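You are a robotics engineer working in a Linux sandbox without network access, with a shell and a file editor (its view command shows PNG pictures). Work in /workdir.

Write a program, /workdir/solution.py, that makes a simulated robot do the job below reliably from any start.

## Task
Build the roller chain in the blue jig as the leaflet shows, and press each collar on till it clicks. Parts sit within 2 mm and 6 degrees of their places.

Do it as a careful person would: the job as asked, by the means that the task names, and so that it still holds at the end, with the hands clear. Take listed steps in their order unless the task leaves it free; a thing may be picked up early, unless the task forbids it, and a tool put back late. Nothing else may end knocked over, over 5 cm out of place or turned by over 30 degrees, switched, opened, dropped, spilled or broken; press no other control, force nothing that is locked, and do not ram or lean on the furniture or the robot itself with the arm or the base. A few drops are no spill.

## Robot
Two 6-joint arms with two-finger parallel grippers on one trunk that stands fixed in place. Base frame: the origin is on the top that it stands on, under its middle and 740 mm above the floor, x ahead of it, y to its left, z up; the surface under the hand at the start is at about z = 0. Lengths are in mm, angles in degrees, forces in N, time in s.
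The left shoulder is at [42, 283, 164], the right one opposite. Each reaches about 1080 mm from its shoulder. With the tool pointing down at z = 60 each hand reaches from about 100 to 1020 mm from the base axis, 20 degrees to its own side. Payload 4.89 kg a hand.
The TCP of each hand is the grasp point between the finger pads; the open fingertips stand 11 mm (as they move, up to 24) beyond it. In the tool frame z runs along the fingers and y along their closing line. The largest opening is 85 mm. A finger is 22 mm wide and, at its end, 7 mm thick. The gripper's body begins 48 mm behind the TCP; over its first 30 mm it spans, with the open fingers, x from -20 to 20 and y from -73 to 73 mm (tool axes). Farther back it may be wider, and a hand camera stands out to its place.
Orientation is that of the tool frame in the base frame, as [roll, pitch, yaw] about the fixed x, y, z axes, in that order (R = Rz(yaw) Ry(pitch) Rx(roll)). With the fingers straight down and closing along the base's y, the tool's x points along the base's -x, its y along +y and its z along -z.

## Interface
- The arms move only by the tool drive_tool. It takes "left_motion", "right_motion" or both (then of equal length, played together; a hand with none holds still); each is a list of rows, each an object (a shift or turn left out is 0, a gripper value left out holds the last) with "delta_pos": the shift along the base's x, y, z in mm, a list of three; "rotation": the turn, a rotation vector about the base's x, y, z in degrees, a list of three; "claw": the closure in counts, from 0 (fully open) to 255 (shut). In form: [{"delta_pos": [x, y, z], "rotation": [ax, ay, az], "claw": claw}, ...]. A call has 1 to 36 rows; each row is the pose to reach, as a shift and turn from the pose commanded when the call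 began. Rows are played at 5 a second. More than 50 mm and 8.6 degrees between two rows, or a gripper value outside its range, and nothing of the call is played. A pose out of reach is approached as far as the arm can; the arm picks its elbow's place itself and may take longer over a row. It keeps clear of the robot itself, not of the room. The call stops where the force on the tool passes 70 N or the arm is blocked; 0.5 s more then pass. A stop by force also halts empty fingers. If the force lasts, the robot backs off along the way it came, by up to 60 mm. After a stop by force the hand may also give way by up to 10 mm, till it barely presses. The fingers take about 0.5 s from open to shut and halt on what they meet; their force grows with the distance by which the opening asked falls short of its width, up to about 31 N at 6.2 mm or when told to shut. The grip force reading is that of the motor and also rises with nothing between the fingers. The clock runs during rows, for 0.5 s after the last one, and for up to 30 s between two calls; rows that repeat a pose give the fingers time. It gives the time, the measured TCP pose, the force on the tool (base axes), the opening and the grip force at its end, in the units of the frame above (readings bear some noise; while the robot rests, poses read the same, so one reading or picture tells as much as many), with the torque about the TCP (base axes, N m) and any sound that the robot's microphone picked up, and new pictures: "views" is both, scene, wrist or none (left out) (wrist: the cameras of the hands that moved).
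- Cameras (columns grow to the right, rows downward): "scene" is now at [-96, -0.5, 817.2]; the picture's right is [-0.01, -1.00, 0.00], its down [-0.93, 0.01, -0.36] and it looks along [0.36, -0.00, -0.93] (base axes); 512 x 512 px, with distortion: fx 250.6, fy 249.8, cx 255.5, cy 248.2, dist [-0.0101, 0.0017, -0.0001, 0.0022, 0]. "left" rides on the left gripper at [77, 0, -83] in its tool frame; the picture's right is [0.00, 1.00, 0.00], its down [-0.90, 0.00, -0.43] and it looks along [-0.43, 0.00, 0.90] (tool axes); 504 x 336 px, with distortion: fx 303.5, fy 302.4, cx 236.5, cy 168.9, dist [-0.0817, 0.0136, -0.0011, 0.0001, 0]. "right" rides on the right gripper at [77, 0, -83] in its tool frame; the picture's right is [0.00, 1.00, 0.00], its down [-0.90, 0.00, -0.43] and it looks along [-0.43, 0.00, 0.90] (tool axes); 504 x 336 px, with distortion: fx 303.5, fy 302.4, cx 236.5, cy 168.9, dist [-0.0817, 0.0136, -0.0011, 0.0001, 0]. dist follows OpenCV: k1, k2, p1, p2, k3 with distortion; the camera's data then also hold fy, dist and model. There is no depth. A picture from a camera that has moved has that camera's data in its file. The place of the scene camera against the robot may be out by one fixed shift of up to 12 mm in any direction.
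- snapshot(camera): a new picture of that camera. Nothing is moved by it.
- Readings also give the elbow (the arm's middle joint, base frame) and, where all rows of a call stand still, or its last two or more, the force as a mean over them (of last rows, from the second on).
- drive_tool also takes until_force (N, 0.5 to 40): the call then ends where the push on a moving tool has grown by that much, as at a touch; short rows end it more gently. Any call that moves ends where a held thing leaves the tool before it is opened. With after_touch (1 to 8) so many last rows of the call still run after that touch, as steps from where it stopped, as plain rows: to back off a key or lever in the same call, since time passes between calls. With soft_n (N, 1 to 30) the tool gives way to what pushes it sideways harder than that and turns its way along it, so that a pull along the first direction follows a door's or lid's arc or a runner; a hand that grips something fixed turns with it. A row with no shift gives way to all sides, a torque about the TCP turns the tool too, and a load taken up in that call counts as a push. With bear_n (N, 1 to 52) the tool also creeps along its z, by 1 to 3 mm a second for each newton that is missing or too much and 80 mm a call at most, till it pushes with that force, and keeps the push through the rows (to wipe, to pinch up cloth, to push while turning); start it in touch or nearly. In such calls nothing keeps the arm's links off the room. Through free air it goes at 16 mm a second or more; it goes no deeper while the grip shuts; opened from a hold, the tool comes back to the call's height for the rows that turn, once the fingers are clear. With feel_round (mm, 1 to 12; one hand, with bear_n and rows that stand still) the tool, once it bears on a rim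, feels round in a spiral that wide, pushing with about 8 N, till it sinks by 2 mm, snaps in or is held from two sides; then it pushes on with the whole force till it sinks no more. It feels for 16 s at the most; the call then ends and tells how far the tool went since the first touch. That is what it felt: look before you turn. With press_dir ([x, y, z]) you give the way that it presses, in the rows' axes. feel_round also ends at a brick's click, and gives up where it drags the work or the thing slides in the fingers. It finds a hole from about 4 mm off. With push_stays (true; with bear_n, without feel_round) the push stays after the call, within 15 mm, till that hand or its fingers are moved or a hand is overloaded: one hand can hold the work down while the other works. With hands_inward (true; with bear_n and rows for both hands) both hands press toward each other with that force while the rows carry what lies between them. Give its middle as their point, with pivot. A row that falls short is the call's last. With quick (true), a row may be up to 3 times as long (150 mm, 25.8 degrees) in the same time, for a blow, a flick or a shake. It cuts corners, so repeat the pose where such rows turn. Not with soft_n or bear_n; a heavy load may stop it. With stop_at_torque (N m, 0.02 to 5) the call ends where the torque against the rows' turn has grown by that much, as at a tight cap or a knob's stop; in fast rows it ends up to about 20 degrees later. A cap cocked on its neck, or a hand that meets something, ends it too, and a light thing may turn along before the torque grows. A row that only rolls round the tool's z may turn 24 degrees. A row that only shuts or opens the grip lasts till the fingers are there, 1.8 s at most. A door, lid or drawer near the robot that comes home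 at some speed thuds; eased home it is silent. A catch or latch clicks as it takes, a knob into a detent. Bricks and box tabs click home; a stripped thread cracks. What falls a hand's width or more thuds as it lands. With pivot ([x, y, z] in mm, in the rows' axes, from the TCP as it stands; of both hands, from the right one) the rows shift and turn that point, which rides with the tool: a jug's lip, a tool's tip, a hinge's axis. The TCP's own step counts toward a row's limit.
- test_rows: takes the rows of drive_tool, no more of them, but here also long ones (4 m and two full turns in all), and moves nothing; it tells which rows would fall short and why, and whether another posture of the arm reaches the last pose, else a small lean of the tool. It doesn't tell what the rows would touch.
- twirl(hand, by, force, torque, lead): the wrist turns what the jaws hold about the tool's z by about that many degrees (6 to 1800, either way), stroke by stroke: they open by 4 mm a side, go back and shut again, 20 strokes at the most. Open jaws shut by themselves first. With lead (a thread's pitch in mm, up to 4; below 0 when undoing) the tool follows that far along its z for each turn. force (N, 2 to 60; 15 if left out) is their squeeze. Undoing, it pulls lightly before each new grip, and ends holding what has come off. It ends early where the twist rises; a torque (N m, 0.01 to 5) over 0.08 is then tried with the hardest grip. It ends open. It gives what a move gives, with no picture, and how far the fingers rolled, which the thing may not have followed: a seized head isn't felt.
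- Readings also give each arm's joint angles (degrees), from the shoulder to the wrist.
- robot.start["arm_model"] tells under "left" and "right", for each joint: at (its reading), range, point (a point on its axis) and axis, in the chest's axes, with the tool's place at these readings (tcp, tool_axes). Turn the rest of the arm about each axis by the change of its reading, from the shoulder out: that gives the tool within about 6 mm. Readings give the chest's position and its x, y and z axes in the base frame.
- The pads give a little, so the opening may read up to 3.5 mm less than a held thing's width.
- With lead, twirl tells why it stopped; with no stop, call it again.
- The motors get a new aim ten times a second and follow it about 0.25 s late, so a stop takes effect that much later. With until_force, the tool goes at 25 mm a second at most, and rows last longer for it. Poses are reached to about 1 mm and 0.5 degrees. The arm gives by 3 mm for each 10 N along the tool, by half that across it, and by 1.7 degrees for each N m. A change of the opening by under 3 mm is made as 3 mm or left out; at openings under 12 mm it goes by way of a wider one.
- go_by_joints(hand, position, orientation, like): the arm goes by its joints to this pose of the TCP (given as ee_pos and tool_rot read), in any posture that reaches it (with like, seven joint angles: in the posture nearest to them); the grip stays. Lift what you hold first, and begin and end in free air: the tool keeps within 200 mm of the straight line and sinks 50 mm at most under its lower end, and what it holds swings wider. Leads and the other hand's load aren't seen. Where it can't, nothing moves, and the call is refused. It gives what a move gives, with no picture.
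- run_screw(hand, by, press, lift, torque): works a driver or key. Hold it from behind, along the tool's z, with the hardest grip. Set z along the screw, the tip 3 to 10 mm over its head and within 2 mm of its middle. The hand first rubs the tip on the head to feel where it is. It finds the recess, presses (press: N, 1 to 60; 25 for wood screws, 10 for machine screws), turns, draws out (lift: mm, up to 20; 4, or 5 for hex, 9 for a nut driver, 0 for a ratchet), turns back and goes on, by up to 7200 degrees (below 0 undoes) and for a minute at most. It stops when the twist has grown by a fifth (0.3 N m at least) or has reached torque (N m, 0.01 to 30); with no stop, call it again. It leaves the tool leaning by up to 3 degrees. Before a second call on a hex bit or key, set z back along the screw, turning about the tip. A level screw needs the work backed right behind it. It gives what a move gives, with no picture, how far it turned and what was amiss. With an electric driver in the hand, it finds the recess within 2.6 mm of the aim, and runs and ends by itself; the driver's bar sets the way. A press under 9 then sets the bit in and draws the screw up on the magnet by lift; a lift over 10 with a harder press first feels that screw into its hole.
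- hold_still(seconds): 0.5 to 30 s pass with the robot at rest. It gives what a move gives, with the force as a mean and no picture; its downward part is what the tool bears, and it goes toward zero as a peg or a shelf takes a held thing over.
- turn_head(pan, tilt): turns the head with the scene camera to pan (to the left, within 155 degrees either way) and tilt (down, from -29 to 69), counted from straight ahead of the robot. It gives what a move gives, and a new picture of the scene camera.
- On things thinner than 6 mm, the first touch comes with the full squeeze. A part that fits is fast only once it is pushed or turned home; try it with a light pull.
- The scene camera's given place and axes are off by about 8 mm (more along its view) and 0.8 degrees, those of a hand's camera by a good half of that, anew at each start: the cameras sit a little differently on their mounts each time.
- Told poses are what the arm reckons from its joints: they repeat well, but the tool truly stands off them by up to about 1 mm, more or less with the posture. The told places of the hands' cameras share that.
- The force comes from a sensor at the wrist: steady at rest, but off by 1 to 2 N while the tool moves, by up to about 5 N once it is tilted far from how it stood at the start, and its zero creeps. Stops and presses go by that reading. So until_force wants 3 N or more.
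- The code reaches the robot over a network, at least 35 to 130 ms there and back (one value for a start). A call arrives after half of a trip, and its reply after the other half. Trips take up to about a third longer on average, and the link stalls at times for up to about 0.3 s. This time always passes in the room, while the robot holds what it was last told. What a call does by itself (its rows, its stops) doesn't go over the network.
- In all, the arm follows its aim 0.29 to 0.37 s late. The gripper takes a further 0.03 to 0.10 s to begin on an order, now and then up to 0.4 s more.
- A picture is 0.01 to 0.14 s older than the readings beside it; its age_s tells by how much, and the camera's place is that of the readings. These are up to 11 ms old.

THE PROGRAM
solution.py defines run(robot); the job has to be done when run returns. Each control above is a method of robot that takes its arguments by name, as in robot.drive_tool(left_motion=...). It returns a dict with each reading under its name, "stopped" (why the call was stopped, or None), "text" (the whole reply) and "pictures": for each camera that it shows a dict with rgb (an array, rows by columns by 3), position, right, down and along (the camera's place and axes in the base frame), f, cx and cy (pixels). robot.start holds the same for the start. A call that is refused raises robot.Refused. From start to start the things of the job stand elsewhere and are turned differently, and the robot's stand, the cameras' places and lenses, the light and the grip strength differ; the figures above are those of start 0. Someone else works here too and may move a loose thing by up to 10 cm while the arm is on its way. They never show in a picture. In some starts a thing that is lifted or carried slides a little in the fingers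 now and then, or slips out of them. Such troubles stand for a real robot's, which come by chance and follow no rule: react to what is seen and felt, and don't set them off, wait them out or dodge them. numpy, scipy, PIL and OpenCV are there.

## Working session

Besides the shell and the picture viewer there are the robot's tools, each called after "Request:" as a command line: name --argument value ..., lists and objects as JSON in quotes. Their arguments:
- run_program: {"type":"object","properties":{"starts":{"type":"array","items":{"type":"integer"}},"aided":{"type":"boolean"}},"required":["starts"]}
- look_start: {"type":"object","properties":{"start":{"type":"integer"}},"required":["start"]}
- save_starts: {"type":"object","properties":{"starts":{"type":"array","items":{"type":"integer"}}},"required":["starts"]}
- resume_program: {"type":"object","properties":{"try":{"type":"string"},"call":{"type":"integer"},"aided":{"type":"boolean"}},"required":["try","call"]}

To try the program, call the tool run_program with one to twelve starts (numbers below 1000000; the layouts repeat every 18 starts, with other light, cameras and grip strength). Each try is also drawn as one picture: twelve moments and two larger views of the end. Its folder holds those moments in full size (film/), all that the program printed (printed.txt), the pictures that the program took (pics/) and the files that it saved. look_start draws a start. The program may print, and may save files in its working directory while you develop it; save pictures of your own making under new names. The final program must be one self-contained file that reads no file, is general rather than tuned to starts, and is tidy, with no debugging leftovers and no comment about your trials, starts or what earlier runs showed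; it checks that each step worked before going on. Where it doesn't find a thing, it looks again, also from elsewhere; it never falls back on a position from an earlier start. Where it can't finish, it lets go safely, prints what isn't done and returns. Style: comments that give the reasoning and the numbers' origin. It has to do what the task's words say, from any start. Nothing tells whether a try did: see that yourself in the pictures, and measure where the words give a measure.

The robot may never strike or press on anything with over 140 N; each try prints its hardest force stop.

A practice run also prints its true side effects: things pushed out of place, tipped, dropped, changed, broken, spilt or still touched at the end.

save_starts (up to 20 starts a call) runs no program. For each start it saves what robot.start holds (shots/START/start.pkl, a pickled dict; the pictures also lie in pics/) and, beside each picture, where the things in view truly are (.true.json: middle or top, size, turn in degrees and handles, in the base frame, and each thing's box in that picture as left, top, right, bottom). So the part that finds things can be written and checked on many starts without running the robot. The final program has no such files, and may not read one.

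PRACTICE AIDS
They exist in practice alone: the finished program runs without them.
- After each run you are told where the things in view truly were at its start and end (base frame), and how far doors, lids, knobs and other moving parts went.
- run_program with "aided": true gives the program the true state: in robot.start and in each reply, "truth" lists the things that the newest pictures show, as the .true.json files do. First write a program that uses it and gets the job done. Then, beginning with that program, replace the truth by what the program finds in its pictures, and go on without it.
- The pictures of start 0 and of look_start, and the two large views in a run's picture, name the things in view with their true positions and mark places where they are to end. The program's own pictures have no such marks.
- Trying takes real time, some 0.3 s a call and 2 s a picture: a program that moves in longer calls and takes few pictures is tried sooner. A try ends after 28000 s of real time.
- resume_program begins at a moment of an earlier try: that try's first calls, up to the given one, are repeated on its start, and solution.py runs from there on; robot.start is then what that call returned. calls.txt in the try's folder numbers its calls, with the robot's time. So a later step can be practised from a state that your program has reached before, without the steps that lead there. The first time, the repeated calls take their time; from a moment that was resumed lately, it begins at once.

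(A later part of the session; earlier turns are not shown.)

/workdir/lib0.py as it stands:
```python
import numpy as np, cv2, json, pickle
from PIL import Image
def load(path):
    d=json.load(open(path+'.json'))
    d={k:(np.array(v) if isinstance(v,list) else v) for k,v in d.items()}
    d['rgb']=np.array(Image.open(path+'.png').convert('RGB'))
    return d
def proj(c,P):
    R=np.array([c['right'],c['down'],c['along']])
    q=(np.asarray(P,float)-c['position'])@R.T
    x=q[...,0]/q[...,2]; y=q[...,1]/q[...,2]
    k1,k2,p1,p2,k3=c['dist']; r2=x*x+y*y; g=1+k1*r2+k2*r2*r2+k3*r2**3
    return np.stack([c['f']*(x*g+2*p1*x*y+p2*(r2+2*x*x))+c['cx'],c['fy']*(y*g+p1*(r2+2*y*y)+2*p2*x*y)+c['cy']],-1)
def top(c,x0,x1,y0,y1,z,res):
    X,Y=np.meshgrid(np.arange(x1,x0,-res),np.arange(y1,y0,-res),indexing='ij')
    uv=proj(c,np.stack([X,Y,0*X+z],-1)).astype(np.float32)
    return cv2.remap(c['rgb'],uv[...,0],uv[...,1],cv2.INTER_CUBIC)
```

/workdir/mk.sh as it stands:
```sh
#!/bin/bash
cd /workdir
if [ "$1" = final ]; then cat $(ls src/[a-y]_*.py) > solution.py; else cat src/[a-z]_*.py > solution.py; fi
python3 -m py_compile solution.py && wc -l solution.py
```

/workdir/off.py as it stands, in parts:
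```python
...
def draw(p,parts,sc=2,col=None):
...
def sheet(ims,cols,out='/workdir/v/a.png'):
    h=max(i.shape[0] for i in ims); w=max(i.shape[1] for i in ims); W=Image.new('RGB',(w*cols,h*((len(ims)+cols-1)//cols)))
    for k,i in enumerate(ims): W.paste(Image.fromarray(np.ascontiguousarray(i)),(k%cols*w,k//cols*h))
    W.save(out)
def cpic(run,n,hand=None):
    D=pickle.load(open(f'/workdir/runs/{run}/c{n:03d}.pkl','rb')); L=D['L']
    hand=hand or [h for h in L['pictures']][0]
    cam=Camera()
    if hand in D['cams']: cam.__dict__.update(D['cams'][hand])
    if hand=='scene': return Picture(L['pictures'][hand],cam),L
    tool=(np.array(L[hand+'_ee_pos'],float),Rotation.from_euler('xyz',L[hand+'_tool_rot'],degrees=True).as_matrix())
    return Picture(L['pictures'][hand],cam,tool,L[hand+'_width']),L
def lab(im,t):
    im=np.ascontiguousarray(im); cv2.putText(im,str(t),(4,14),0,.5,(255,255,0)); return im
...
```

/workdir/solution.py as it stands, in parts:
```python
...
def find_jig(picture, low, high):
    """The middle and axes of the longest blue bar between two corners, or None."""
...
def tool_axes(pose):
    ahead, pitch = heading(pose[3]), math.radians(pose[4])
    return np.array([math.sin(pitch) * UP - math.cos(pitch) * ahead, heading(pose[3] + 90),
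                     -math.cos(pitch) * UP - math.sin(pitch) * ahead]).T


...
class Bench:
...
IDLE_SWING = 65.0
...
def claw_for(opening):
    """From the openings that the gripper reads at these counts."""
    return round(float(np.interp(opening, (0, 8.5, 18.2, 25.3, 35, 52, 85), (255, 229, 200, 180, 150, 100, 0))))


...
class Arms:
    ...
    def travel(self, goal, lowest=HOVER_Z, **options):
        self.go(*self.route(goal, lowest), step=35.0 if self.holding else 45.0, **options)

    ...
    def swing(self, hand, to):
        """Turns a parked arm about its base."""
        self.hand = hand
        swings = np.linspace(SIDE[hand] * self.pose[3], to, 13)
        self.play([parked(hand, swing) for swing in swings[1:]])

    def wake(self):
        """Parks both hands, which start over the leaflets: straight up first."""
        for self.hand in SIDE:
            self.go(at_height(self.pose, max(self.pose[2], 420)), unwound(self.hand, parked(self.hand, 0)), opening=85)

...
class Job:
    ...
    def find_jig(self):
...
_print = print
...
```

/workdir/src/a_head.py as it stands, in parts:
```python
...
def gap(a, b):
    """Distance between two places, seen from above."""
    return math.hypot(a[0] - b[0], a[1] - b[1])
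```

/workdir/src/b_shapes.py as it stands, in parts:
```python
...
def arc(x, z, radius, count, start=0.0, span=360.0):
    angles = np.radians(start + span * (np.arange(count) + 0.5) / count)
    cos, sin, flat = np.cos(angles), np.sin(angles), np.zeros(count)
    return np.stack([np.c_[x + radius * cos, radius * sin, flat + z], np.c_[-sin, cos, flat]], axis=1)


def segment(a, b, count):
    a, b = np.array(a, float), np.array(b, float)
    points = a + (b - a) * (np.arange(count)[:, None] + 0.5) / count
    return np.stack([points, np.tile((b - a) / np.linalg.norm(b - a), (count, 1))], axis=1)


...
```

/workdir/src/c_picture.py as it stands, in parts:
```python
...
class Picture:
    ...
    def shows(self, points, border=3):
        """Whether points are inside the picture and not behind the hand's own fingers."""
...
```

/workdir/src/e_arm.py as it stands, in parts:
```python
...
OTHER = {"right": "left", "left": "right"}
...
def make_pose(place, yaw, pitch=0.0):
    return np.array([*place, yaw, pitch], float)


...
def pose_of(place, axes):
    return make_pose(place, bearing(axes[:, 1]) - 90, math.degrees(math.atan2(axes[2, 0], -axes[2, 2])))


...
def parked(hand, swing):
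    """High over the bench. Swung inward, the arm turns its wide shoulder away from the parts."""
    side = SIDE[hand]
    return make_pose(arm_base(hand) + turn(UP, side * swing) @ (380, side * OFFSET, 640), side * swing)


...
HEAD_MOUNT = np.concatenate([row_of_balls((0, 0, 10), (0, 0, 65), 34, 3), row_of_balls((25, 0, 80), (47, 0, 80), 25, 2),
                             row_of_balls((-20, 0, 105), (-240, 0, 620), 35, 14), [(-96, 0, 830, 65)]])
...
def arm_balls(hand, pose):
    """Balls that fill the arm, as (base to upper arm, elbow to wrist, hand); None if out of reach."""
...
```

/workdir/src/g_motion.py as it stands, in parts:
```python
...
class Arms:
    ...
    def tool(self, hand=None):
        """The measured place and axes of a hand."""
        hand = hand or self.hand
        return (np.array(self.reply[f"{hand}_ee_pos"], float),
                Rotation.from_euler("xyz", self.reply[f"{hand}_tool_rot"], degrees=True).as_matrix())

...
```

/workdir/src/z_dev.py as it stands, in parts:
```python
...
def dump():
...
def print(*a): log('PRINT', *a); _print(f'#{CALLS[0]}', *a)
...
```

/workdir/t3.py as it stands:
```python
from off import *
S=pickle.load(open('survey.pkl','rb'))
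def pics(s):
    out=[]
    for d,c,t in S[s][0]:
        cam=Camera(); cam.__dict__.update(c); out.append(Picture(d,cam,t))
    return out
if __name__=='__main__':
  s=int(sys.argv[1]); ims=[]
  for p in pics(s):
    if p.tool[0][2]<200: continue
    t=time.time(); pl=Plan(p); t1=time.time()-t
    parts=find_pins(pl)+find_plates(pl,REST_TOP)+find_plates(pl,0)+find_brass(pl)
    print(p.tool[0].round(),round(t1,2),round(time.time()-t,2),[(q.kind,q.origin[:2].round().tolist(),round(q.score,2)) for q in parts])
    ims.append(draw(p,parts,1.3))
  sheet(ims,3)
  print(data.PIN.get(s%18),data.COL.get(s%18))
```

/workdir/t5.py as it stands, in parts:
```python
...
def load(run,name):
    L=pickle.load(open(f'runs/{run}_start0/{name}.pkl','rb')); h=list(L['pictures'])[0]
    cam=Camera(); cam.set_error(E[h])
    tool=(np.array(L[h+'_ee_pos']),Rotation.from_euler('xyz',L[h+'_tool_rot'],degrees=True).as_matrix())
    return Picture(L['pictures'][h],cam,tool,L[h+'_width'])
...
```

```bash
cd /workdir; cat t22.py; cat t9.py; grep -h "PRINT" runs/015*/log.txt | sort | uniq -c; for s in 36 44 50; do grep -B3 "PRINT Trying" runs/015_start$s/log.txt | cut -c1-220; done
```

```text
from t9 import *
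for s in map(int,sys.argv[1:]):
    j=job_of(s); B=j.bench; rng=np.random.default_rng(s); out=[]; n=0; t0=time.time()
    parts=[q for q in B.loose if q.kind!='plate']; 
    for q in parts:
        B.loose.remove(q)
        bare0=B.bare.copy(); B.bare|=np.linalg.norm(B.points[...,:2]-q.middle[:2],axis=2)<(18 if q.kind in ROUND else 0)
        for k in range(5):
            d=heading(rng.uniform(0,360))*rng.uniform(50,100)
            m=resting(q.kind,(q.middle+d)*(1,1,0),bearing(q.axes[:,0]))
            R=Relief(B,m.middle); 
            c=np.round((m.body[:,:2]-B.points[0,0,:2])/2).astype(int)
            if (c<0).any() or (c>=B.bare.shape).any() or m.body[:,0].min()<-25: continue
            if B.bare[tuple(c.T)].mean()<0.97 or R.height[R.cells(m.body)].max()>0 or min(l.distance(m.body).min() for l in B.leaflets)<3: continue
            B.loose.append(m); n+=1
            g=j.best_grasp(m,None,least=1.0); B.loose.remove(m)
            if g is None: out.append(f'{m.kind[:3]}{m.middle[:2].round().astype(int)}y{bearing(m.axes[:,0]):.0f} NONE({"arm" if j.best_grasp(m,None,least=-math.inf) is None else "fingers"})')
        B.loose.append(q); B.bare=bare0
    print(s,n,round(time.time()-t0),' | '.join(out),flush=True)
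from t3 import *
class Stub:
    start=pickle.load(open('shots/0/start.pkl','rb'))
def job_of(s):
    F=sorted(glob.glob(f'runs/006_start{s}/pics/*scene.png'))
    sc=pic(F[1],Camera()); jig=S[s][1]; align(sc,jig)
    j=Job(Stub); j.bench=j.arms.bench=B=Bench(sc,jig); j.jigs={'left':jig,'right':jig}
    for p in pics(s): 
        if p.tool[0][2]>150: B.note(p)
    j.arms.hand='left'; j.arms.aims['left']=(jig[0]+100*UP,tool_axes(make_pose((0,0,0),-90)))
    return j
if __name__=='__main__':
  for s in map(int,sys.argv[1:]):
    j=job_of(s); B=j.bench; out=[]; t=time.time()
    for q in list(B.loose):
        if q.kind=='collar':
            B.loose.remove(q); q=q.moved((0,0,(14 if B.on_jig(q) else 0)-q.floor)); B.loose.append(q)
    for q in sorted(B.loose,key=lambda q:q.kind):
        seat=next(x for x in SEATS if x.kind==q.kind)
        g=j.best_grasp(q,seat,least=-math.inf)
        if g is None: out.append(f'{q.kind[:3]}{q.middle[:2].round().astype(int)} NONE'); continue
        j.arms.hand=g.hand; j.arms.aims[g.hand]=(B.jig[0]+(0,60,100),tool_axes(make_pose((0,0,0),0)))
        try: n=len(j.arms.route(at_height(g.pose,93),93))
        except Trouble: n='NOROUTE'
        j.arms.hand='left'; j.arms.aims['left']=(B.jig[0]+100*UP,tool_axes(make_pose((0,0,0),-90)))
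        if g.cost>25 or n not in(1,2): out.append(f'{q.kind[:3]}{q.middle[:2].round().astype(int)} {g.hand[0]} y{wrap(g.pose[3]):.0f} p{g.pose[4]:.0f} c{g.cost:.0f}{"" if g.exact else " rough"} r{j.arms.room(g.hand,g.pose):.0f} f{Relief(B,q.middle,q).room(g.pose,g.opening):.0f} n{n}')
    print(s,len(B.loose),round(time.time()-t,1),' | '.join(out))
      2 PRINT 10 of 15 parts are in, and 0 of 4 collars clicked.
      7 PRINT 15 of 15 parts are in, and 4 of 4 collars clicked.
      1 PRINT Not done: a plate couldn't be put in.
      1 PRINT Not done: no plate was found.
      1 PRINT Trying again, as the collar isn't where it was.
      1 PRINT Trying again, as the fingers closed to 0 mm, not 17.
      1 PRINT Trying again, as the link isn't on its seat.
      2 PRINT Trying again, as the link isn't where it was.
      8 PRINT Trying again, as the part slipped out of the fingers.
      1 PRINT Trying again, as there is no room to take the collar.
     30 PRINT Trying again, as there is no room to take the plate.
#114 take (link[182.2, -2.8, 10.2] y-48 l0 s0.97, link[-100.0, 0.0, 28.4] y0 l0 s1.00) -> link[-0.3, 0.0, 21.0] y0 l180 s0.96 G(right [182.5, -2.8, 31.3, 312.3, -0.0] o31 c1 E)
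   #115 t301 r n11 [199.3, -30.8, 99.3] y-56 w0.0  TOUCH PIC stopped in row 5 (right hand): the held thing left the tool; the commanded pose is now the measured one
#115 insert (link[-100.0, 0.0, 28.4] y0 l0 s1.00) RAISED Slipped('the part slipped out of the fingers')
PRINT Trying again, as the part slipped out of the fingers.
--
#134 look_at (link[162.0, -184.9, 10.1] y-51 l0 s0.98, G(left [162.0, -184.9, 31.3, -50.9, 0.0] o31 c1 E), 90.00) -> (pic, None)
#134 measure  -> link[150.5, -170.9, 52.1] y-51 l0 s0.00
#134 take (link[162.2, -184.6, 10.1] y-51 l0 s0.99, link[0.0, 0.0, 28.4] y0 l0 s1.00) RAISED Trouble("the link isn't where it was")
PRINT Trying again, as the link isn't where it was.
--
   #136 t360 l n5 [181.4, -129.2, 189.8] y-54 w31.4   PIC
#136 look_at (link[182.2, -149.6, 10.2] y-54 l0 s0.98, G(left [182.2, -149.6, 31.3, -54.0, -0.0] o31 c1 E), 190) -> (pic, None)
#136 take (link[182.2, -149.6, 10.2] y-54 l0 s0.98, link[0.0, 0.0, 28.4] y0 l0 s1.00) RAISED Trouble("the link isn't where it was")
PRINT Trying again, as the link isn't where it was.
--
#174 take (plate[316.1, -286.8, 18.1] y-77 l0 s0.99, plate[-50.0, 0.0, 40.4] y0 l0 s1.00) -> plate[-0.0, 0.0, 22.2] y-180 l180 s1.00 G(left [316.6, -287.5, 39.8, 103.0, -0.0] o31 c0 E)
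   #175 t464 l n11 [299.9, -222.0, 92.2] y99 w0.0  TOUCH PIC stopped in row 6 (left hand): the held thing left the tool; the commanded pose is now the measured one
#175 insert (plate[-50.0, 0.0, 40.4] y0 l0 s1.00) RAISED Slipped('the part slipped out of the fingers')
PRINT Trying again, as the part slipped out of the fingers.
#130 take (plate[362.4, -297.2, 18.1] y-63 l0 s0.96, plate[-50.0, 0.0, 40.4] y0 l0 s1.00) -> plate[-0.3, 0.0, 21.6] y0 l180 s0.91 G(left [363.3, -298.8, 39.8, 297.2, 0.0] o31 c0 E)
   #131 t360 l n12 [293.4, -149.3, 91.5] y-82 w0.0  TOUCH PIC stopped in row 9 (left hand): the held thing left the tool; the commanded pose is now the measured one
#131 insert (plate[-50.0, 0.0, 40.4] y0 l0 s1.00) RAISED Slipped('the part slipped out of the fingers')
PRINT Trying again, as the part slipped out of the fingers.
--
#138 take (plate[245.6, -359.0, 18.1] y117 l0 s0.97, plate[-50.0, 0.0, 40.4] y0 l0 s1.00) -> plate[-0.0, 0.0, 21.4] y0 l180 s0.93 G(left [245.9, -359.4, 39.8, 297.2, 0.0] o31 c0 E)
   #139 t380 l n13 [252.2, -277.0, 92.2] y-71 w0.0  TOUCH PIC stopped in row 6 (left hand): the held thing left the tool; the commanded pose is now the measured one
#139 insert (plate[-50.0, 0.0, 40.4] y0 l0 s1.00) RAISED Slipped('the part slipped out of the fingers')
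PRINT Trying again, as the part slipped out of the fingers.
--
   #168 t453 l n4 [192.9, 80.1, 26.7] y-90 w0.0   
   #169 t454 l n4 [192.9, 80.1, 26.7] y-90 w26.9   
#169 take (collar[193.7, 79.2, 8.5] y0 l0 s1.00, collar[-75.0, 0.0, 46.9] y0 l0 s1.00) RAISED Trouble('the fingers closed to 0 mm, not 17')
PRINT Trying again, as the fingers closed to 0 mm, not 17.
--
   #171 t460 l n6 [193.0, 80.2, 189.7] y-60 w26.9   PIC
#171 look_at (collar[192.9, 80.1, 4.5] y0 l0 s0.99, G(left [192.9, 80.1, 26.1, 300.0, 0.0] o27.0 c1 E), 190) -> (pic, None)
#171 take (collar[192.9, 80.1, 4.5] y0 l0 s0.99, collar[-75.0, 0.0, 46.9] y0 l0 s1.00) RAISED Trouble("the collar isn't where it was")
PRINT Trying again, as the collar isn't where it was.
#142 take (plate[276.3, -319.7, 18.2] y79 l0 s0.98, plate[-50.0, 0.0, 40.4] y0 l0 s1.00) -> plate[-0.0, 0.0, 22.3] y0 l180 s0.94 G(left [276.3, -319.6, 39.8, 259.5, -0.0] o31 c0 E)
   #143 t411 l n12 [275.1, -297.2, 92.4] y-99 w0.0  TOUCH PIC stopped in row 4 (left hand): the held thing left the tool; the commanded pose is now the measured one
#143 insert (plate[-50.0, 0.0, 40.4] y0 l0 s1.00) RAISED Slipped('the part slipped out of the fingers')
PRINT Trying again, as the part slipped out of the fingers.
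```

```bash
cd /workdir; ls runs/015_start39/film; python3 - <<'E'
from off import *
ims=[]
for n in (10,14,15,16,17,19,20,21,22,23,24,25,29,34,209):
    p,L=cpic('015_start39',n)
    if p.tool is None: continue
    print(n,p.tool[0].round(),pose_of(*p.tool)[3].round(), p.shows(np.array([[73,27,105.],[73,-27,105.],[73,27,0],[73,-27,0]])))
E
```

```text
00_0s.png
01_22s.png
02_55s.png
03_86s.png
04_115s.png
05_150s.png
06_182s.png
07_235s.png
08_295s.png
09_366s.png
10_456s.png
11_553s.png
10 [ 255. -141.  110.] 90.0 [False False False  True]
14 [ 285. -140.  200.] 0.0 [False False False False]
15 [ 265. -270.  110.] 0.0 [False False False False]
16 [265. -10. 110.] 0.0 [False False False False]
17 [ 265. -100.  110.] -270.0 [False False  True  True]
19 [ 265. -140.  110.] -90.0 [False False False False]
20 [ 330. -453.  220.] -90.0 [False False False False]
21 [260. 188. 220.] -90.0 [False False False False]
22 [400. 251. 220.] -90.0 [False False  True False]
23 [ 190. -260.  219.] -135.0 [False False False False]
24 [ 325. -172.  189.] -135.0 [False False False False]
25 [ 325. -172.   90.] -135.0 [False False False False]
29 [ 264. -215.  116.] -120.0 [False False False False]
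34 [ 265. -215.   90.] -120.0 [False False False False]
209 [112. -28. 190.] -60.0 [ True  True  True  True]
```

View /workdir/runs/015_start39/film.png

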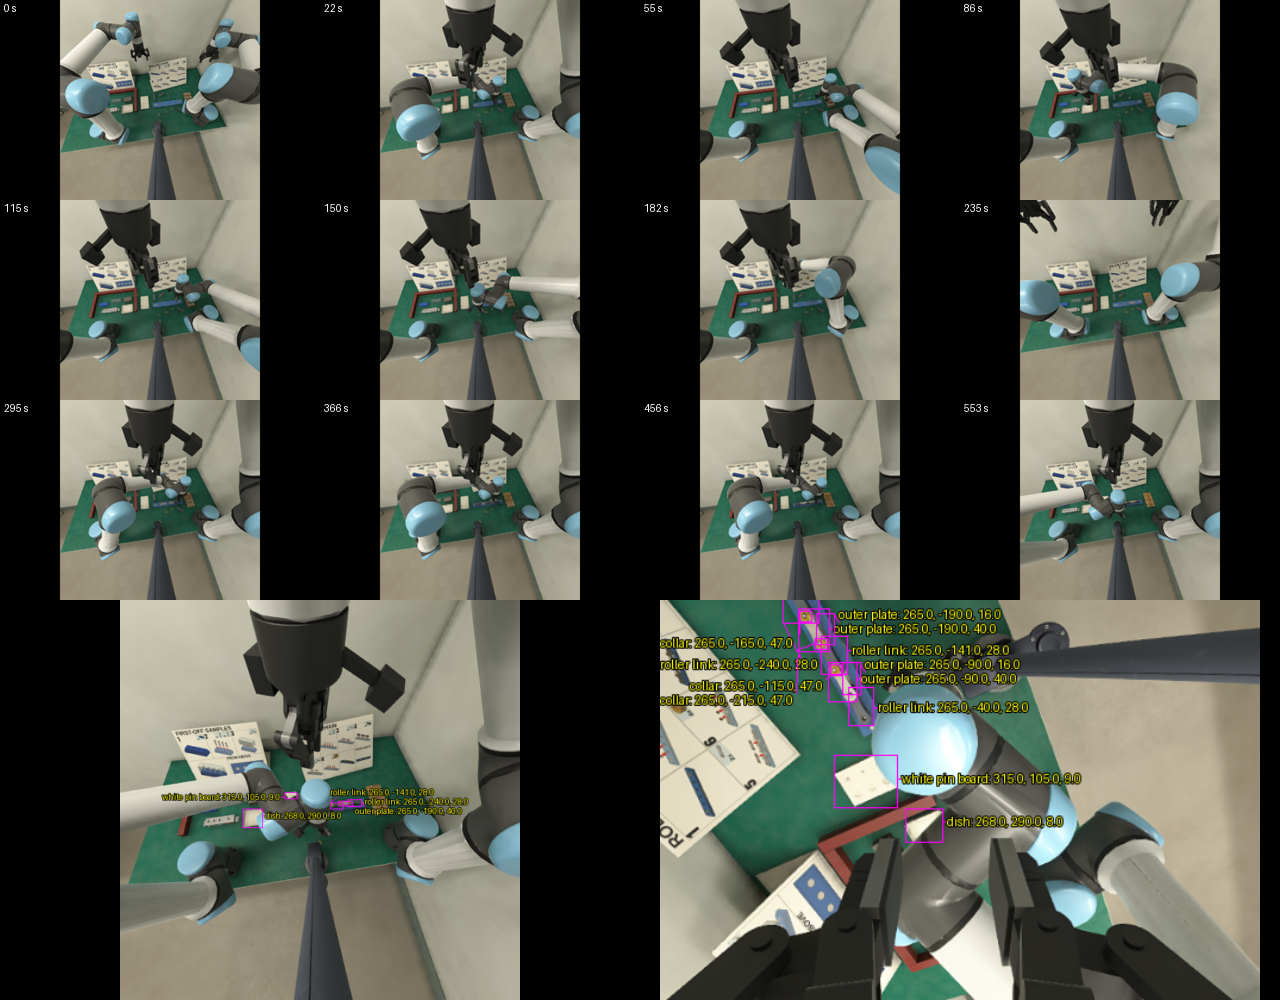

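```bash
cd /workdir; python3 - <<'E'
from off import *
ims=[]
cands=[]
for f in sorted(glob.glob('runs/01[25]_*/c[0-9]*.pkl')):
    run=f.split('/')[1]; n=int(f[-7:-4])
    if n<12: continue
    D=pickle.load(open(f,'rb')); L=D['L']
    h=list(L['pictures'])[0]
    if h=='scene' or h not in D['cams']: continue
    pos=np.array(L[h+'_ee_pos'])
    if gap(pos,(40,0))>260: continue
    p,L=cpic(run,n)
    if np.abs(p.camera.shift).sum()==0: continue
    sh=p.shows(np.array([[73,27,105.],[73,-27,105.],[73,27,55],[73,-27,55],[58,0,0]]))
    if sh.sum()>=5: cands.append((run,n,pos.round().tolist(),round(pose_of(*p.tool)[3])))
for c in cands: print(c)
pickle.dump(cands,open('cands.pkl','wb'))
E
```

```text
('012_start37', 33, [152.0, 23.0, 190.0], -90)
('012_start37', 248, [180.0, 89.0, 190.0], -60)
('012_start38', 28, [120.0, 100.0, 220.0], -45)
('012_start38', 31, [120.0, 35.0, 220.0], -45)
('012_start38', 66, [132.0, 49.0, 189.0], 0)
('012_start41', 130, [89.0, -63.0, 190.0], 51)
('012_start41', 149, [148.0, -12.0, 190.0], -270)
('012_start42', 214, [150.0, -36.0, 190.0], -90)
('012_start43', 122, [98.0, 48.0, 190.0], -187)
('012_start47', 21, [260.0, 92.0, 220.0], -90)
('012_start47', 27, [120.0, 156.0, 220.0], -90)
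('012_start47', 71, [153.0, -17.0, 190.0], 60)
('012_start47', 72, [154.0, -17.0, 90.0], 60)
('012_start47', 91, [92.0, -42.0, 190.0], -60)
('012_start47', 92, [92.0, -42.0, 90.0], -60)
('012_start47', 94, [120.0, -36.0, 219.0], -45)
('012_start47', 95, [92.0, -43.0, 190.0], -60)
('012_start47', 96, [92.0, -42.0, 90.0], -60)
('012_start47', 98, [121.0, -36.0, 220.0], 0)
('012_start47', 99, [94.0, -42.0, 190.0], -60)
('012_start47', 100, [92.0, -42.0, 91.0], -60)
('012_start47', 102, [120.0, -37.0, 220.0], -90)
('012_start47', 103, [93.0, -42.0, 189.0], -60)
('012_start47', 104, [92.0, -42.0, 90.0], -60)
('012_start47', 106, [120.0, 28.0, 220.0], -45)
('012_start47', 107, [92.0, -42.0, 190.0], -60)
('012_start47', 108, [92.0, -42.0, 90.0], -60)
('012_start47', 110, [120.0, -100.0, 220.0], 0)
('012_start47', 111, [92.0, -42.0, 190.0], -60)
('012_start47', 112, [92.0, -42.0, 91.0], -60)
('012_start47', 114, [120.0, 27.0, 220.0], -90)
('012_start47', 115, [92.0, -43.0, 189.0], -60)
('012_start47', 116, [93.0, -42.0, 90.0], -60)
('012_start47', 118, [121.0, -36.0, 220.0], -134)
('012_start47', 119, [94.0, -41.0, 190.0], -60)
('012_start47', 120, [92.0, -42.0, 91.0], -60)
('012_start47', 122, [120.0, 28.0, 220.0], 0)
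('012_start47', 124, [93.0, -42.0, 189.0], -60)
('012_start47', 125, [92.0, -43.0, 90.0], -60)
('012_start47', 127, [120.0, -36.0, 220.0], 45)
('012_start47', 128, [93.0, -42.0, 189.0], -60)
('012_start47', 129, [93.0, -42.0, 89.0], -60)
('012_start47', 131, [120.0, -100.0, 220.0], 45)
('012_start47', 132, [93.0, -42.0, 190.0], -60)
('012_start47', 133, [92.0, -42.0, 89.0], -60)
('012_start47', 135, [120.0, -36.0, 220.0], -180)
('012_start47', 136, [92.0, -42.0, 190.0], -165)
('012_start49', 27, [120.0, 100.0, 220.0], -45)
('012_start49', 104, [109.0, -119.0, 190.0], -15)
('012_start49', 121, [138.0, -29.0, 190.0], -3)
('012_start49', 122, [138.0, -29.0, 90.0], -3)
('012_start53', 163, [159.0, -3.0, 190.0], -90)
('015_start36', 28, [121.0, 100.0, 220.0], -45)
('015_start36', 110, [182.0, 17.0, 190.0], -48)
('015_start36', 117, [190.0, 36.0, 220.0], -45)
('015_start36', 149, [163.0, -21.0, 190.0], -139)
('015_start36', 159, [116.0, -124.0, 190.0], 30)
('015_start39', 209, [112.0, -28.0, 190.0], -60)
('015_start40', 27, [120.0, 100.0, 220.0], -45)
('015_start40', 30, [120.0, 36.0, 220.0], -45)
('015_start40', 101, [97.0, -109.0, 191.0], -264)
('015_start40', 171, [120.0, 36.0, 220.0], -90)
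('015_start40', 176, [260.0, -92.0, 220.0], -180)
('015_start40', 193, [190.0, 36.0, 220.0], -90)
('015_start40', 206, [120.0, 36.0, 220.0], -225)
('015_start40', 211, [120.0, -28.0, 220.0], -90)
('015_start44', 104, [186.0, 1.0, 190.0], -112)
('015_start44', 173, [160.0, 126.0, 190.0], -60)
('015_start46', 76, [129.0, 33.0, 190.0], -15)
('015_start46', 145, [80.0, -88.0, 190.0], -229)
('015_start48', 142, [115.0, 109.0, 190.0], -173)
('015_start51', 206, [209.0, 42.0, 189.0], -165)
('015_start52', 27, [120.0, 100.0, 220.0], -90)
```

```bash
cd /workdir; cat > t23.py <<'E'
from off import *
ims=[]
def box(x0,x1,y,z0,z1):
    c=[(x0,-y),(x1,-y),(x1,y),(x0,y)]
    return np.concatenate([segment((*c[k-1],z),(*c[k],z),40) for k in range(4) for z in (z0,z1)]+[segment((*c[k],z0),(*c[k],z1),20) for k in range(4)])
for run,n in [('012_start38',66),('012_start47',72),('012_start47',92),('012_start47',21),('012_start49',122),('015_start40',176)]:
    p,L=cpic(run,n)
    rgb=p.data['rgb']; p.data=dict(p.data); p.data['rgb']=(255*(rgb/255.)**0.55).astype(np.uint8)
    im=draw(p,[box(-50,73,27,55,105),arc(0,30,58,80)],1)
    ims.append(lab(cv2.resize(im,None,fx=1.2,fy=1.2),f'{run} {n}'))
sheet(ims,2)
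E
python3 t23.py
```

```text
(no output)
```

View /workdir/v/a.png

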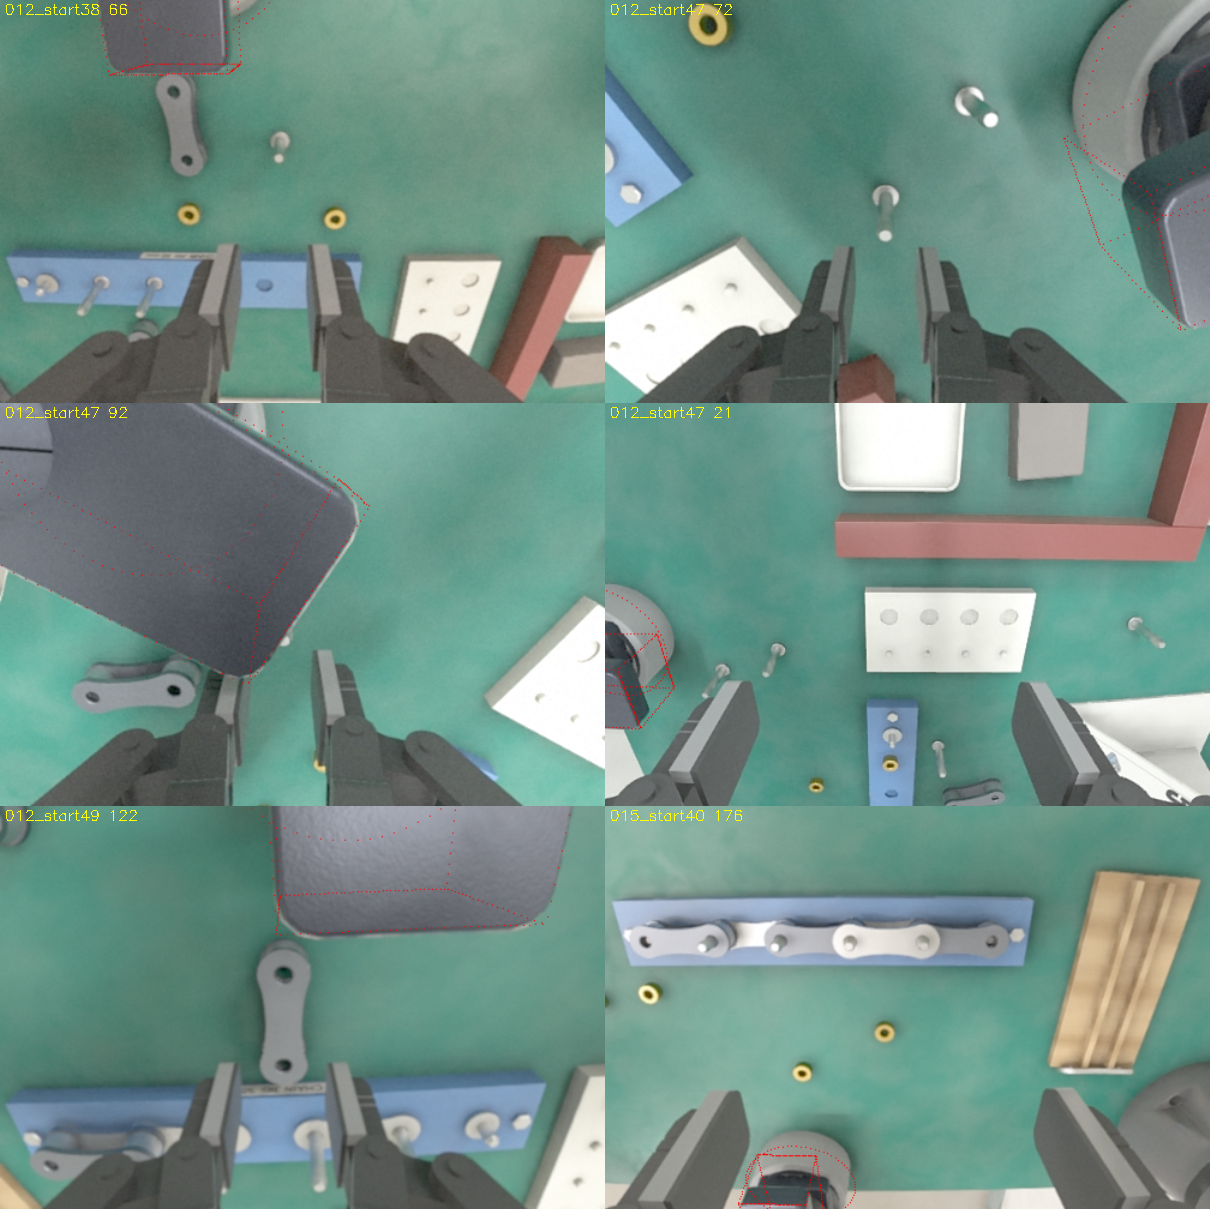

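```bash
cd /workdir; cat > t24.py <<'E'
from off import *
def parts_room(hand,pose,sw):
    b=arm_balls(hand,pose)
    if b is None: return 'reach'
    upper,lower,grip=b; moving=np.concatenate([upper[4:],lower,grip])
    o=np.concatenate(arm_balls(OTHER[hand],parked(OTHER[hand],sw)))
    d=np.linalg.norm(moving[:,None,:3]-o[:,:3],axis=2)-moving[:,3:]-o[:,3]
    i,k=np.unravel_index(d.argmin(),d.shape)
    d2=np.linalg.norm(moving[:,None,:3]-HEAD_MOUNT[:,:3],axis=2)-moving[:,3:]-HEAD_MOUNT[:,3]
    return f'{d.min()-15:.0f}(m{i}/{len(moving)} o{k}) hm{d2.min()-15:.0f}'
for c,y in (((157.7,-289.2),-92),((225.8,-427.5),-75),((214.7,-431.4),-82),((135,-289),-92),((180,-430),-90)):
    for yy in (y,y+180):
        pose=make_pose((*c,39.8),yy)
        print(c,yy,[ (sw,parts_room('left',pose,sw)) for sw in (30,65,90,120,150)], parts_room('right',pose,65))
E
python3 t24.py
```

```text
(157.7, -289.2) -92 [(30, '5(m45/46 o3) hm112'), (65, '5(m45/46 o3) hm112'), (90, '5(m45/46 o3) hm112'), (120, '5(m45/46 o3) hm112'), (150, '5(m45/46 o3) hm112')] reach
(157.7, -289.2) 88 [(30, '-2(m41/46 o2) hm112'), (65, '-2(m41/46 o2) hm112'), (90, '-2(m41/46 o2) hm112'), (120, '-2(m41/46 o2) hm112'), (150, '-2(m41/46 o2) hm112')] reach
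(225.8, -427.5) -75 [(30, '4(m35/46 o2) hm66'), (65, '4(m35/46 o2) hm66'), (90, '4(m35/46 o2) hm66'), (120, '4(m35/46 o2) hm66'), (150, '4(m35/46 o2) hm66')] reach
(225.8, -427.5) 105 [(30, 'reach'), (65, 'reach'), (90, 'reach'), (120, 'reach'), (150, 'reach')] reach
(214.7, -431.4) -82 [(30, '-8(m35/46 o2) hm61'), (65, '-8(m35/46 o2) hm61'), (90, '-8(m35/46 o2) hm61'), (120, '-8(m35/46 o2) hm61'), (150, '-8(m35/46 o2) hm61')] reach
(214.7, -431.4) 98 [(30, 'reach'), (65, 'reach'), (90, 'reach'), (120, 'reach'), (150, 'reach')] reach
(135, -289) -92 [(30, '-10(m45/46 o3) hm107'), (65, '-10(m45/46 o3) hm107'), (90, '-10(m45/46 o3) hm107'), (120, '-10(m45/46 o3) hm107'), (150, '-10(m45/46 o3) hm107')] reach
(135, -289) 88 [(30, '-20(m41/46 o2) hm107'), (65, '-20(m41/46 o2) hm107'), (90, '-20(m41/46 o2) hm107'), (120, '-20(m41/46 o2) hm107'), (150, '-20(m41/46 o2) hm107')] reach
(180, -430) -90 [(30, '-44(m35/46 o2) hm53'), (65, '-44(m35/46 o2) hm53'), (90, '-44(m35/46 o2) hm53'), (120, '-44(m35/46 o2) hm53'), (150, '-44(m35/46 o2) hm53')] reach
(180, -430) 90 [(30, '-44(m34/46 o2) hm53'), (65, '-44(m34/46 o2) hm53'), (90, '-44(m34/46 o2) hm53'), (120, '-44(m34/46 o2) hm53'), (150, '-44(m34/46 o2) hm53')] reach
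```

```bash
cd /workdir; cat exp1.py | head -40; grep -rl "test_rows" runs/*/solution.py | head; cat ed.py
```

```text
def _run(robot):
    job = Job(robot); arms = job.arms
    job.prepare(); job.search(); bench = job.bench
    parts = [p for p in bench.loose if p.kind == 'link']
    gs = [(job.best_grasp(p, None, least=-math.inf), p) for p in parts]
    part = min([g for g in gs if g[0] and g[0].exact and g[0].hand == arms.hand] or [g for g in gs if g[0]], key=lambda g: g[0].cost)[1]
    try: job.take(part, None)
    except Trouble as e: _print(e)
    base = arms.pose.copy(); base[2] = 24.3
    arms.release(31)
    rng = np.random.default_rng(0)
    for tips, opening in ((2, 0), (0.7, 0), (3.3, 0), (7, 0), (2, 14), (12, 0)):
        out = []
        for k in range(14):
            pose = at_height(base, 24.3 + tips + rng.uniform(-.4, .4)); pose[:2] += rng.uniform(-.5, .5, 2); pose[3] += rng.uniform(-1, 1)
            s = ''
            for name, f in (('g', lambda: arms.go(pose)), ('C', lambda: arms.play([pose] * 2, opening=opening)), ('U', lambda: arms.go(at_height(pose, pose[2] + 8))),
                            ('D', lambda: arms.go(at_height(pose, pose[2] - 2), step=3, touch=6)), ('O', lambda: arms.release(31))):
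                try: f()
                except Trouble as e: s += name
                if name == 'C': w = arms.width
            out.append(s or '.')
        _print(tips, opening, ' '.join(out), w, [l for l in arms.reply['text'].splitlines() if 'so far' in l])
    arms.rise()
runs/007_start0/solution.py
runs/008_start0/solution.py
runs/008_start3/solution.py
runs/010_start0/solution.py
runs/010_start11/solution.py
runs/010_start17/solution.py
runs/010_start7/solution.py
runs/011_start0/solution.py
runs/011_start11/solution.py
runs/011_start17/solution.py
def sub(f,old,new):
    f='/workdir/src/'+f; s=open(f).read(); assert s.count(old)==1,(f,old,s.count(old)); open(f,'w').write(s.replace(old,new))
def cut(f,a,b,new):
    f='/workdir/src/'+f; s=open(f).read(); assert s.count(a)==1,(f,a,s.count(a)); i=s.index(a); j=s.index(b,i) if b else len(s); open(f,'w').write(s[:i]+new+s[j:])
```

```bash
cd /workdir; grep -n -B12 -A12 "test_rows" runs/008_start0/solution.py | tail -60 | cut -c1-200; head -c 1500 runs/008_start0/printed.txt
```

```text
608-
609-
610-def parked(hand, swing):
611-    """High over the bench. Swung inward, the arm turns its wide shoulder away from the parts."""
612-    side = SIDE[hand]
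613-    return make_pose(arm_base(hand) + turn(UP, side * swing) @ (380, side * OFFSET, 640), side * swing)
614-
615-
616-def row_of_balls(a, b, radius, count):
617-    return np.c_[np.linspace(a, b, count), np.full(count, radius)]
618-
619-
620:# Balls as x, y, z and radius, sized from the pictures and from the poses that test_rows refuses.
621-HEAD_MOUNT = np.concatenate([row_of_balls((0, 0, 10), (0, 0, 65), 34, 3),
622-                             row_of_balls((-20, 0, 105), (-240, 0, 620), 35, 14), [(-96, 0, 830, 65)]])
623-GRIPPER = np.array([(0, 45, -68, 22), (0, -45, -68, 22), (0, 0, -100, 38), (0, 25, -28, 20), (0, -25, -28, 20),
624-                    (0, 0, 5, 18), (40, 0, -108, 24), (68, 0, -97, 18)], float)
625-
626-
627-def arm_balls(hand, pose):
628-    """Balls that fill the arm, as (base to upper arm, elbow to wrist, hand); None if out of reach."""
629-    axes, base = tool_axes(pose), arm_base(hand)
630-    wrist = pose[:3] - HAND * axes[:, 2]
631-    direction = arm_heading(hand, wrist)
632-    ahead, left = heading(direction), heading(direction + 90)
#20 Trying again, as there is no free way.
#21 Trying again, as there is no free way.
#24 Trying again, as there is no free way.
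#93 Trying again, as the part slipped out of the fingers.
#182 Trying again, as the fingers closed to 0 mm, not 17.
#184 Trying again, as the collar isn't where it was.
#216 15 of 15 parts are in, and 4 of 4 collars clicked.
time 516.7 calls 216
```

```bash
cd /workdir; grep -l "robot.test_rows\|\.test_rows(" runs/*/solution.py *.py src/*.py | head; cat > exp3.py <<'E'


def _run(robot):
    job = Job(robot); arms = job.arms
    arms.wake()
    scene, jig = job.find_jig()
    job.bench = arms.bench = Bench(scene, jig)
    arms.swing("right", IDLE_SWING); arms.hand = "left"
    arms.travel(make_pose((250, -100, 200), -90), opening=31)
    def test(poses, opening=None):
        place, axes = arms.aims[arms.hand]
        rows = [{"delta_pos": (p[:3] - place).tolist(), "rotation": Rotation.from_matrix(tool_axes(p) @ axes.T).as_rotvec(degrees=True).tolist(),
                 **({} if opening is None else {"claw": claw_for(opening)})} for p in poses]
        return robot.r.test_rows(**{arms.hand + '_motion': rows})
    for start, end in ((make_pose((260, -430, 40), -82), make_pose((172, -430, 40), -82)), (make_pose((140, -27, 26), 0), make_pose((70, -27, 26), 0)), (make_pose((140, -27, 26), 180), make_pose((70, -27, 26), 180)),
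                       (make_pose((240, -27, 26), 0), make_pose((230, -27, 26), 0))):
        r = test(list(np.linspace(start, end, 36)))
        _print({k: v for k, v in r.items() if k != 'text'}); _print(r['text'])
E
./mk.sh; cat exp3.py >> solution.py
```

```text
runs/007_start0/solution.py
1773 solution.py
```

Request:
run_program --starts '[39]' --aided true

```text
start 39: the program ran to its end; ended at 15 s after 9 calls; force stops 0; side effects: none; picture: runs/016_start39/film.png
truly, at the start (base frame, mm): chain pin middle [491.0, 52.0, 22.0], turned 0.0 degrees; chain pin middle [387.0, -198.0, 22.0], turned -119.0 degrees; outer plate middle [302.0, -380.0, 18.0], turned -90.0 degrees; outer plate middle [346.0, -380.0, 18.0], turned -90.0 degrees; roller link middle [383.0, -94.0, 10.0], turned -53.0 degrees; roller link middle [177.0, -251.0, 10.0], turned 45.0 degrees; roller link middle [363.0, -5.0, 10.0], turned -1.0 degrees; leaflet middle [564.0, -195.0, 133.0], turned -81.0 degrees; plate rest middle [280.0, -380.0, 8.0], turned -90.0 degrees; white pin board middle [315.0, 105.0, 9.0], turned -90.0 degrees; sanding pad middle [375.0, 285.0, 13.0]
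truly, at the end (base frame, mm): chain pin middle [491.0, 52.0, 22.0], turned 0.0 degrees; outer plate middle [214.0, -380.0, 18.0], turned -90.0 degrees; chain pin middle [326.0, -172.0, 22.0], turned 95.0 degrees; outer plate middle [258.0, -380.0, 18.0], turned -90.0 degrees; outer plate middle [302.0, -380.0, 18.0], turned -90.0 degrees; chain pin middle [155.0, -29.0, 22.0], turned -108.0 degrees; outer plate middle [346.0, -380.0, 18.0], turned -90.0 degrees; roller link middle [383.0, -94.0, 10.0], turned -53.0 degrees; roller link middle [177.0, -251.0, 10.0], turned 45.0 degrees; roller link middle [363.0, -5.0, 10.0], turned -1.0 degrees; collar middle [199.0, -173.0, 5.0], turned 83.0 degrees; collar middle [89.0, -27.0, 5.0], turned -116.0 degrees; collar middle [174.0, -107.0, 5.0], turned 71.0 degrees; white pin board middle [315.0, 105.0, 9.0], turned -90.0 degrees; leaflet middle [564.0, -195.0, 133.0], turned -81.0 degrees; plate rest middle [280.0, -380.0, 8.0], turned -90.0 degrees
80.0, 8.0], 'size': [84.0, 176.0, 16.0], 'yaw': -90.0, 'tilt': 0, 'foot_top_z': [0.0, 16.0]}, {'name': 'dish', 'centre': [268.0, 290.0, 8.0], 'size': [115.0, 92.0, 15.0], 'yaw': -90.0, 'tilt': 0, 'foot_top_z': [0.0, 15.0]}, {'name': 'sanding pad', 'centre': [375.0, 285.0, 13.0], 'corners': [[347.0, 321.0, 13.0], [355.0, 244.0, 13.0], [403.0, 249.0, 12.0], [395.0, 327.0, 13.0]], 'top_z': 25.0}], 'pictures': {}}
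every row is in reach
{'stopped': None, 'every row is in reach': '', 'truth': [{'name': 'chain pin', 'centre': [491.0, 52.0, 22.0], 'size': [14.0, 14.0, 44.0], 'yaw': 0.0, 'tilt': 0, 'foot_top_z': [0.0, 44.0]}, {'name': 'outer plate', 'centre': [214.0, -380.0, 18.0], 'size': [74.0, 24.0, 4.0], 'yaw': -90.0, 'tilt': 0, 'foot_top_z': [16.0, 20.0]}, {'name': 'outer plate', 'centre': [258.0, -380.0, 18.0], 'size': [74.0, 24.0, 4.0], 'yaw': -90.0, 'tilt': 0, 'foot_top_z': [16.0, 20.0]}, {'name': 'chain pin', 'centre': [387.0, -198.0, 22.0], 'size': [14.0, 14.0, 44.0], 'yaw': -119.0, 'tilt': 0, 'foot_top_z': [0.0, 44.0]}, {'name': 'outer plate', 'centre': [302.0, -380.0, 18.0], 'size': [74.0, 24.0, 4.0], 'yaw': -90.0, 'tilt': 0, 'foot_top_z': [16.0, 20.0]}, {'name': 'outer plate', 'centre': [346.0, -380.0, 18.0], 'size': [74.0, 24.0, 4.0], 'yaw': -90.0, 'tilt': 0, 'foot_top_z': [16.0, 20.0]}, {'name': 'roller link', 'centre': [383.0, -94.0, 10.0], 'size': [74.0, 24.0, 20.0], 'yaw': -53.0, 'tilt': 0, 'foot_top_z': [0.0, 20.0]}, {'name': 'roller link', 'centre': [177.0, -251.0, 10.0], 'size': [74.0, 24.0, 20.0], 'yaw': 45.0, 'tilt': 0, 'foot_top_z': [0.0, 20.0]}, {'name': 'roller link', 'centre': [363.0, -5.0, 10.0], 'size': [74.0, 24.0, 20.0], 'yaw': -1.0, 'tilt': 0, 'foot_top_z': [0.0, 20.0]}, {'name': 'white pin board', 'centre': [315.0, 105.0, 9.0], 'size': [84.0, 150.0, 17.0], 'yaw': -90.0, 'tilt': 0, 'foot_top_z': [0.0, 17.0]}, {'name': 'leaflet', 'centre': [564.0, -195.0, 133.0], 'size': [420.0, 193.0, 265.0], 'yaw': -81.0, 'tilt': 0, 'foot_top_z': [0.0, 265.0]}, {'name': 'plate rest', 'centre': [280.0, -380.0, 8.0], 'size': [84.0, 176.0, 16.0], 'yaw': -90.0, 'tilt': 0, 'foot_top_z': [0.0, 16.0]}, {'name': 'dish', 'centre': [268.0, 290.0, 8.0], 'size': [115.0, 92.0, 15.0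], 'yaw': -90.0, 'tilt': 0, 'foot_top_z': [0.0, 15.0]}, {'name': 'sanding pad', 'centre': [375.0, 285.0, 13.0], 'corners': [[347.0, 321.0, 13.0], [355.0, 244.0, 13.0], [403.0, 249.0, 12.0], [395.0, 327.0, 13.0]], 'top_z': 25.0}], 'pictures': {}}
every row is in reach
time 14.5 calls 5
```

```bash
cd /workdir; grep -v "^#[0-9]* {" runs/016_start39/printed.txt | grep -v "^{" | cut -c1-700
```

```text
left hand would fall short: row 21, 22, 23, 24, 25, 26, 27, 28, 29, 30, 31, 32, 33, 34, 35, 36 (row 21: the arm would meet the robot's body; short by 5.0 mm and 0.0 degrees; no clear posture reaches the last pose from here)
left hand would fall short: row 22, 23, 24, 25, 26, 27, 28, 29, 30, 31, 32, 33, 34, 35, 36 (row 22: the arm would meet the robot's body; short by 3.0 mm and 0.0 degrees; no clear posture reaches the last pose from here; it does with the tool turned by [0.0, 15.0, 0.0] degrees about the base axes)
every row is in reach
every row is in reach
time 14.5 calls 5
```

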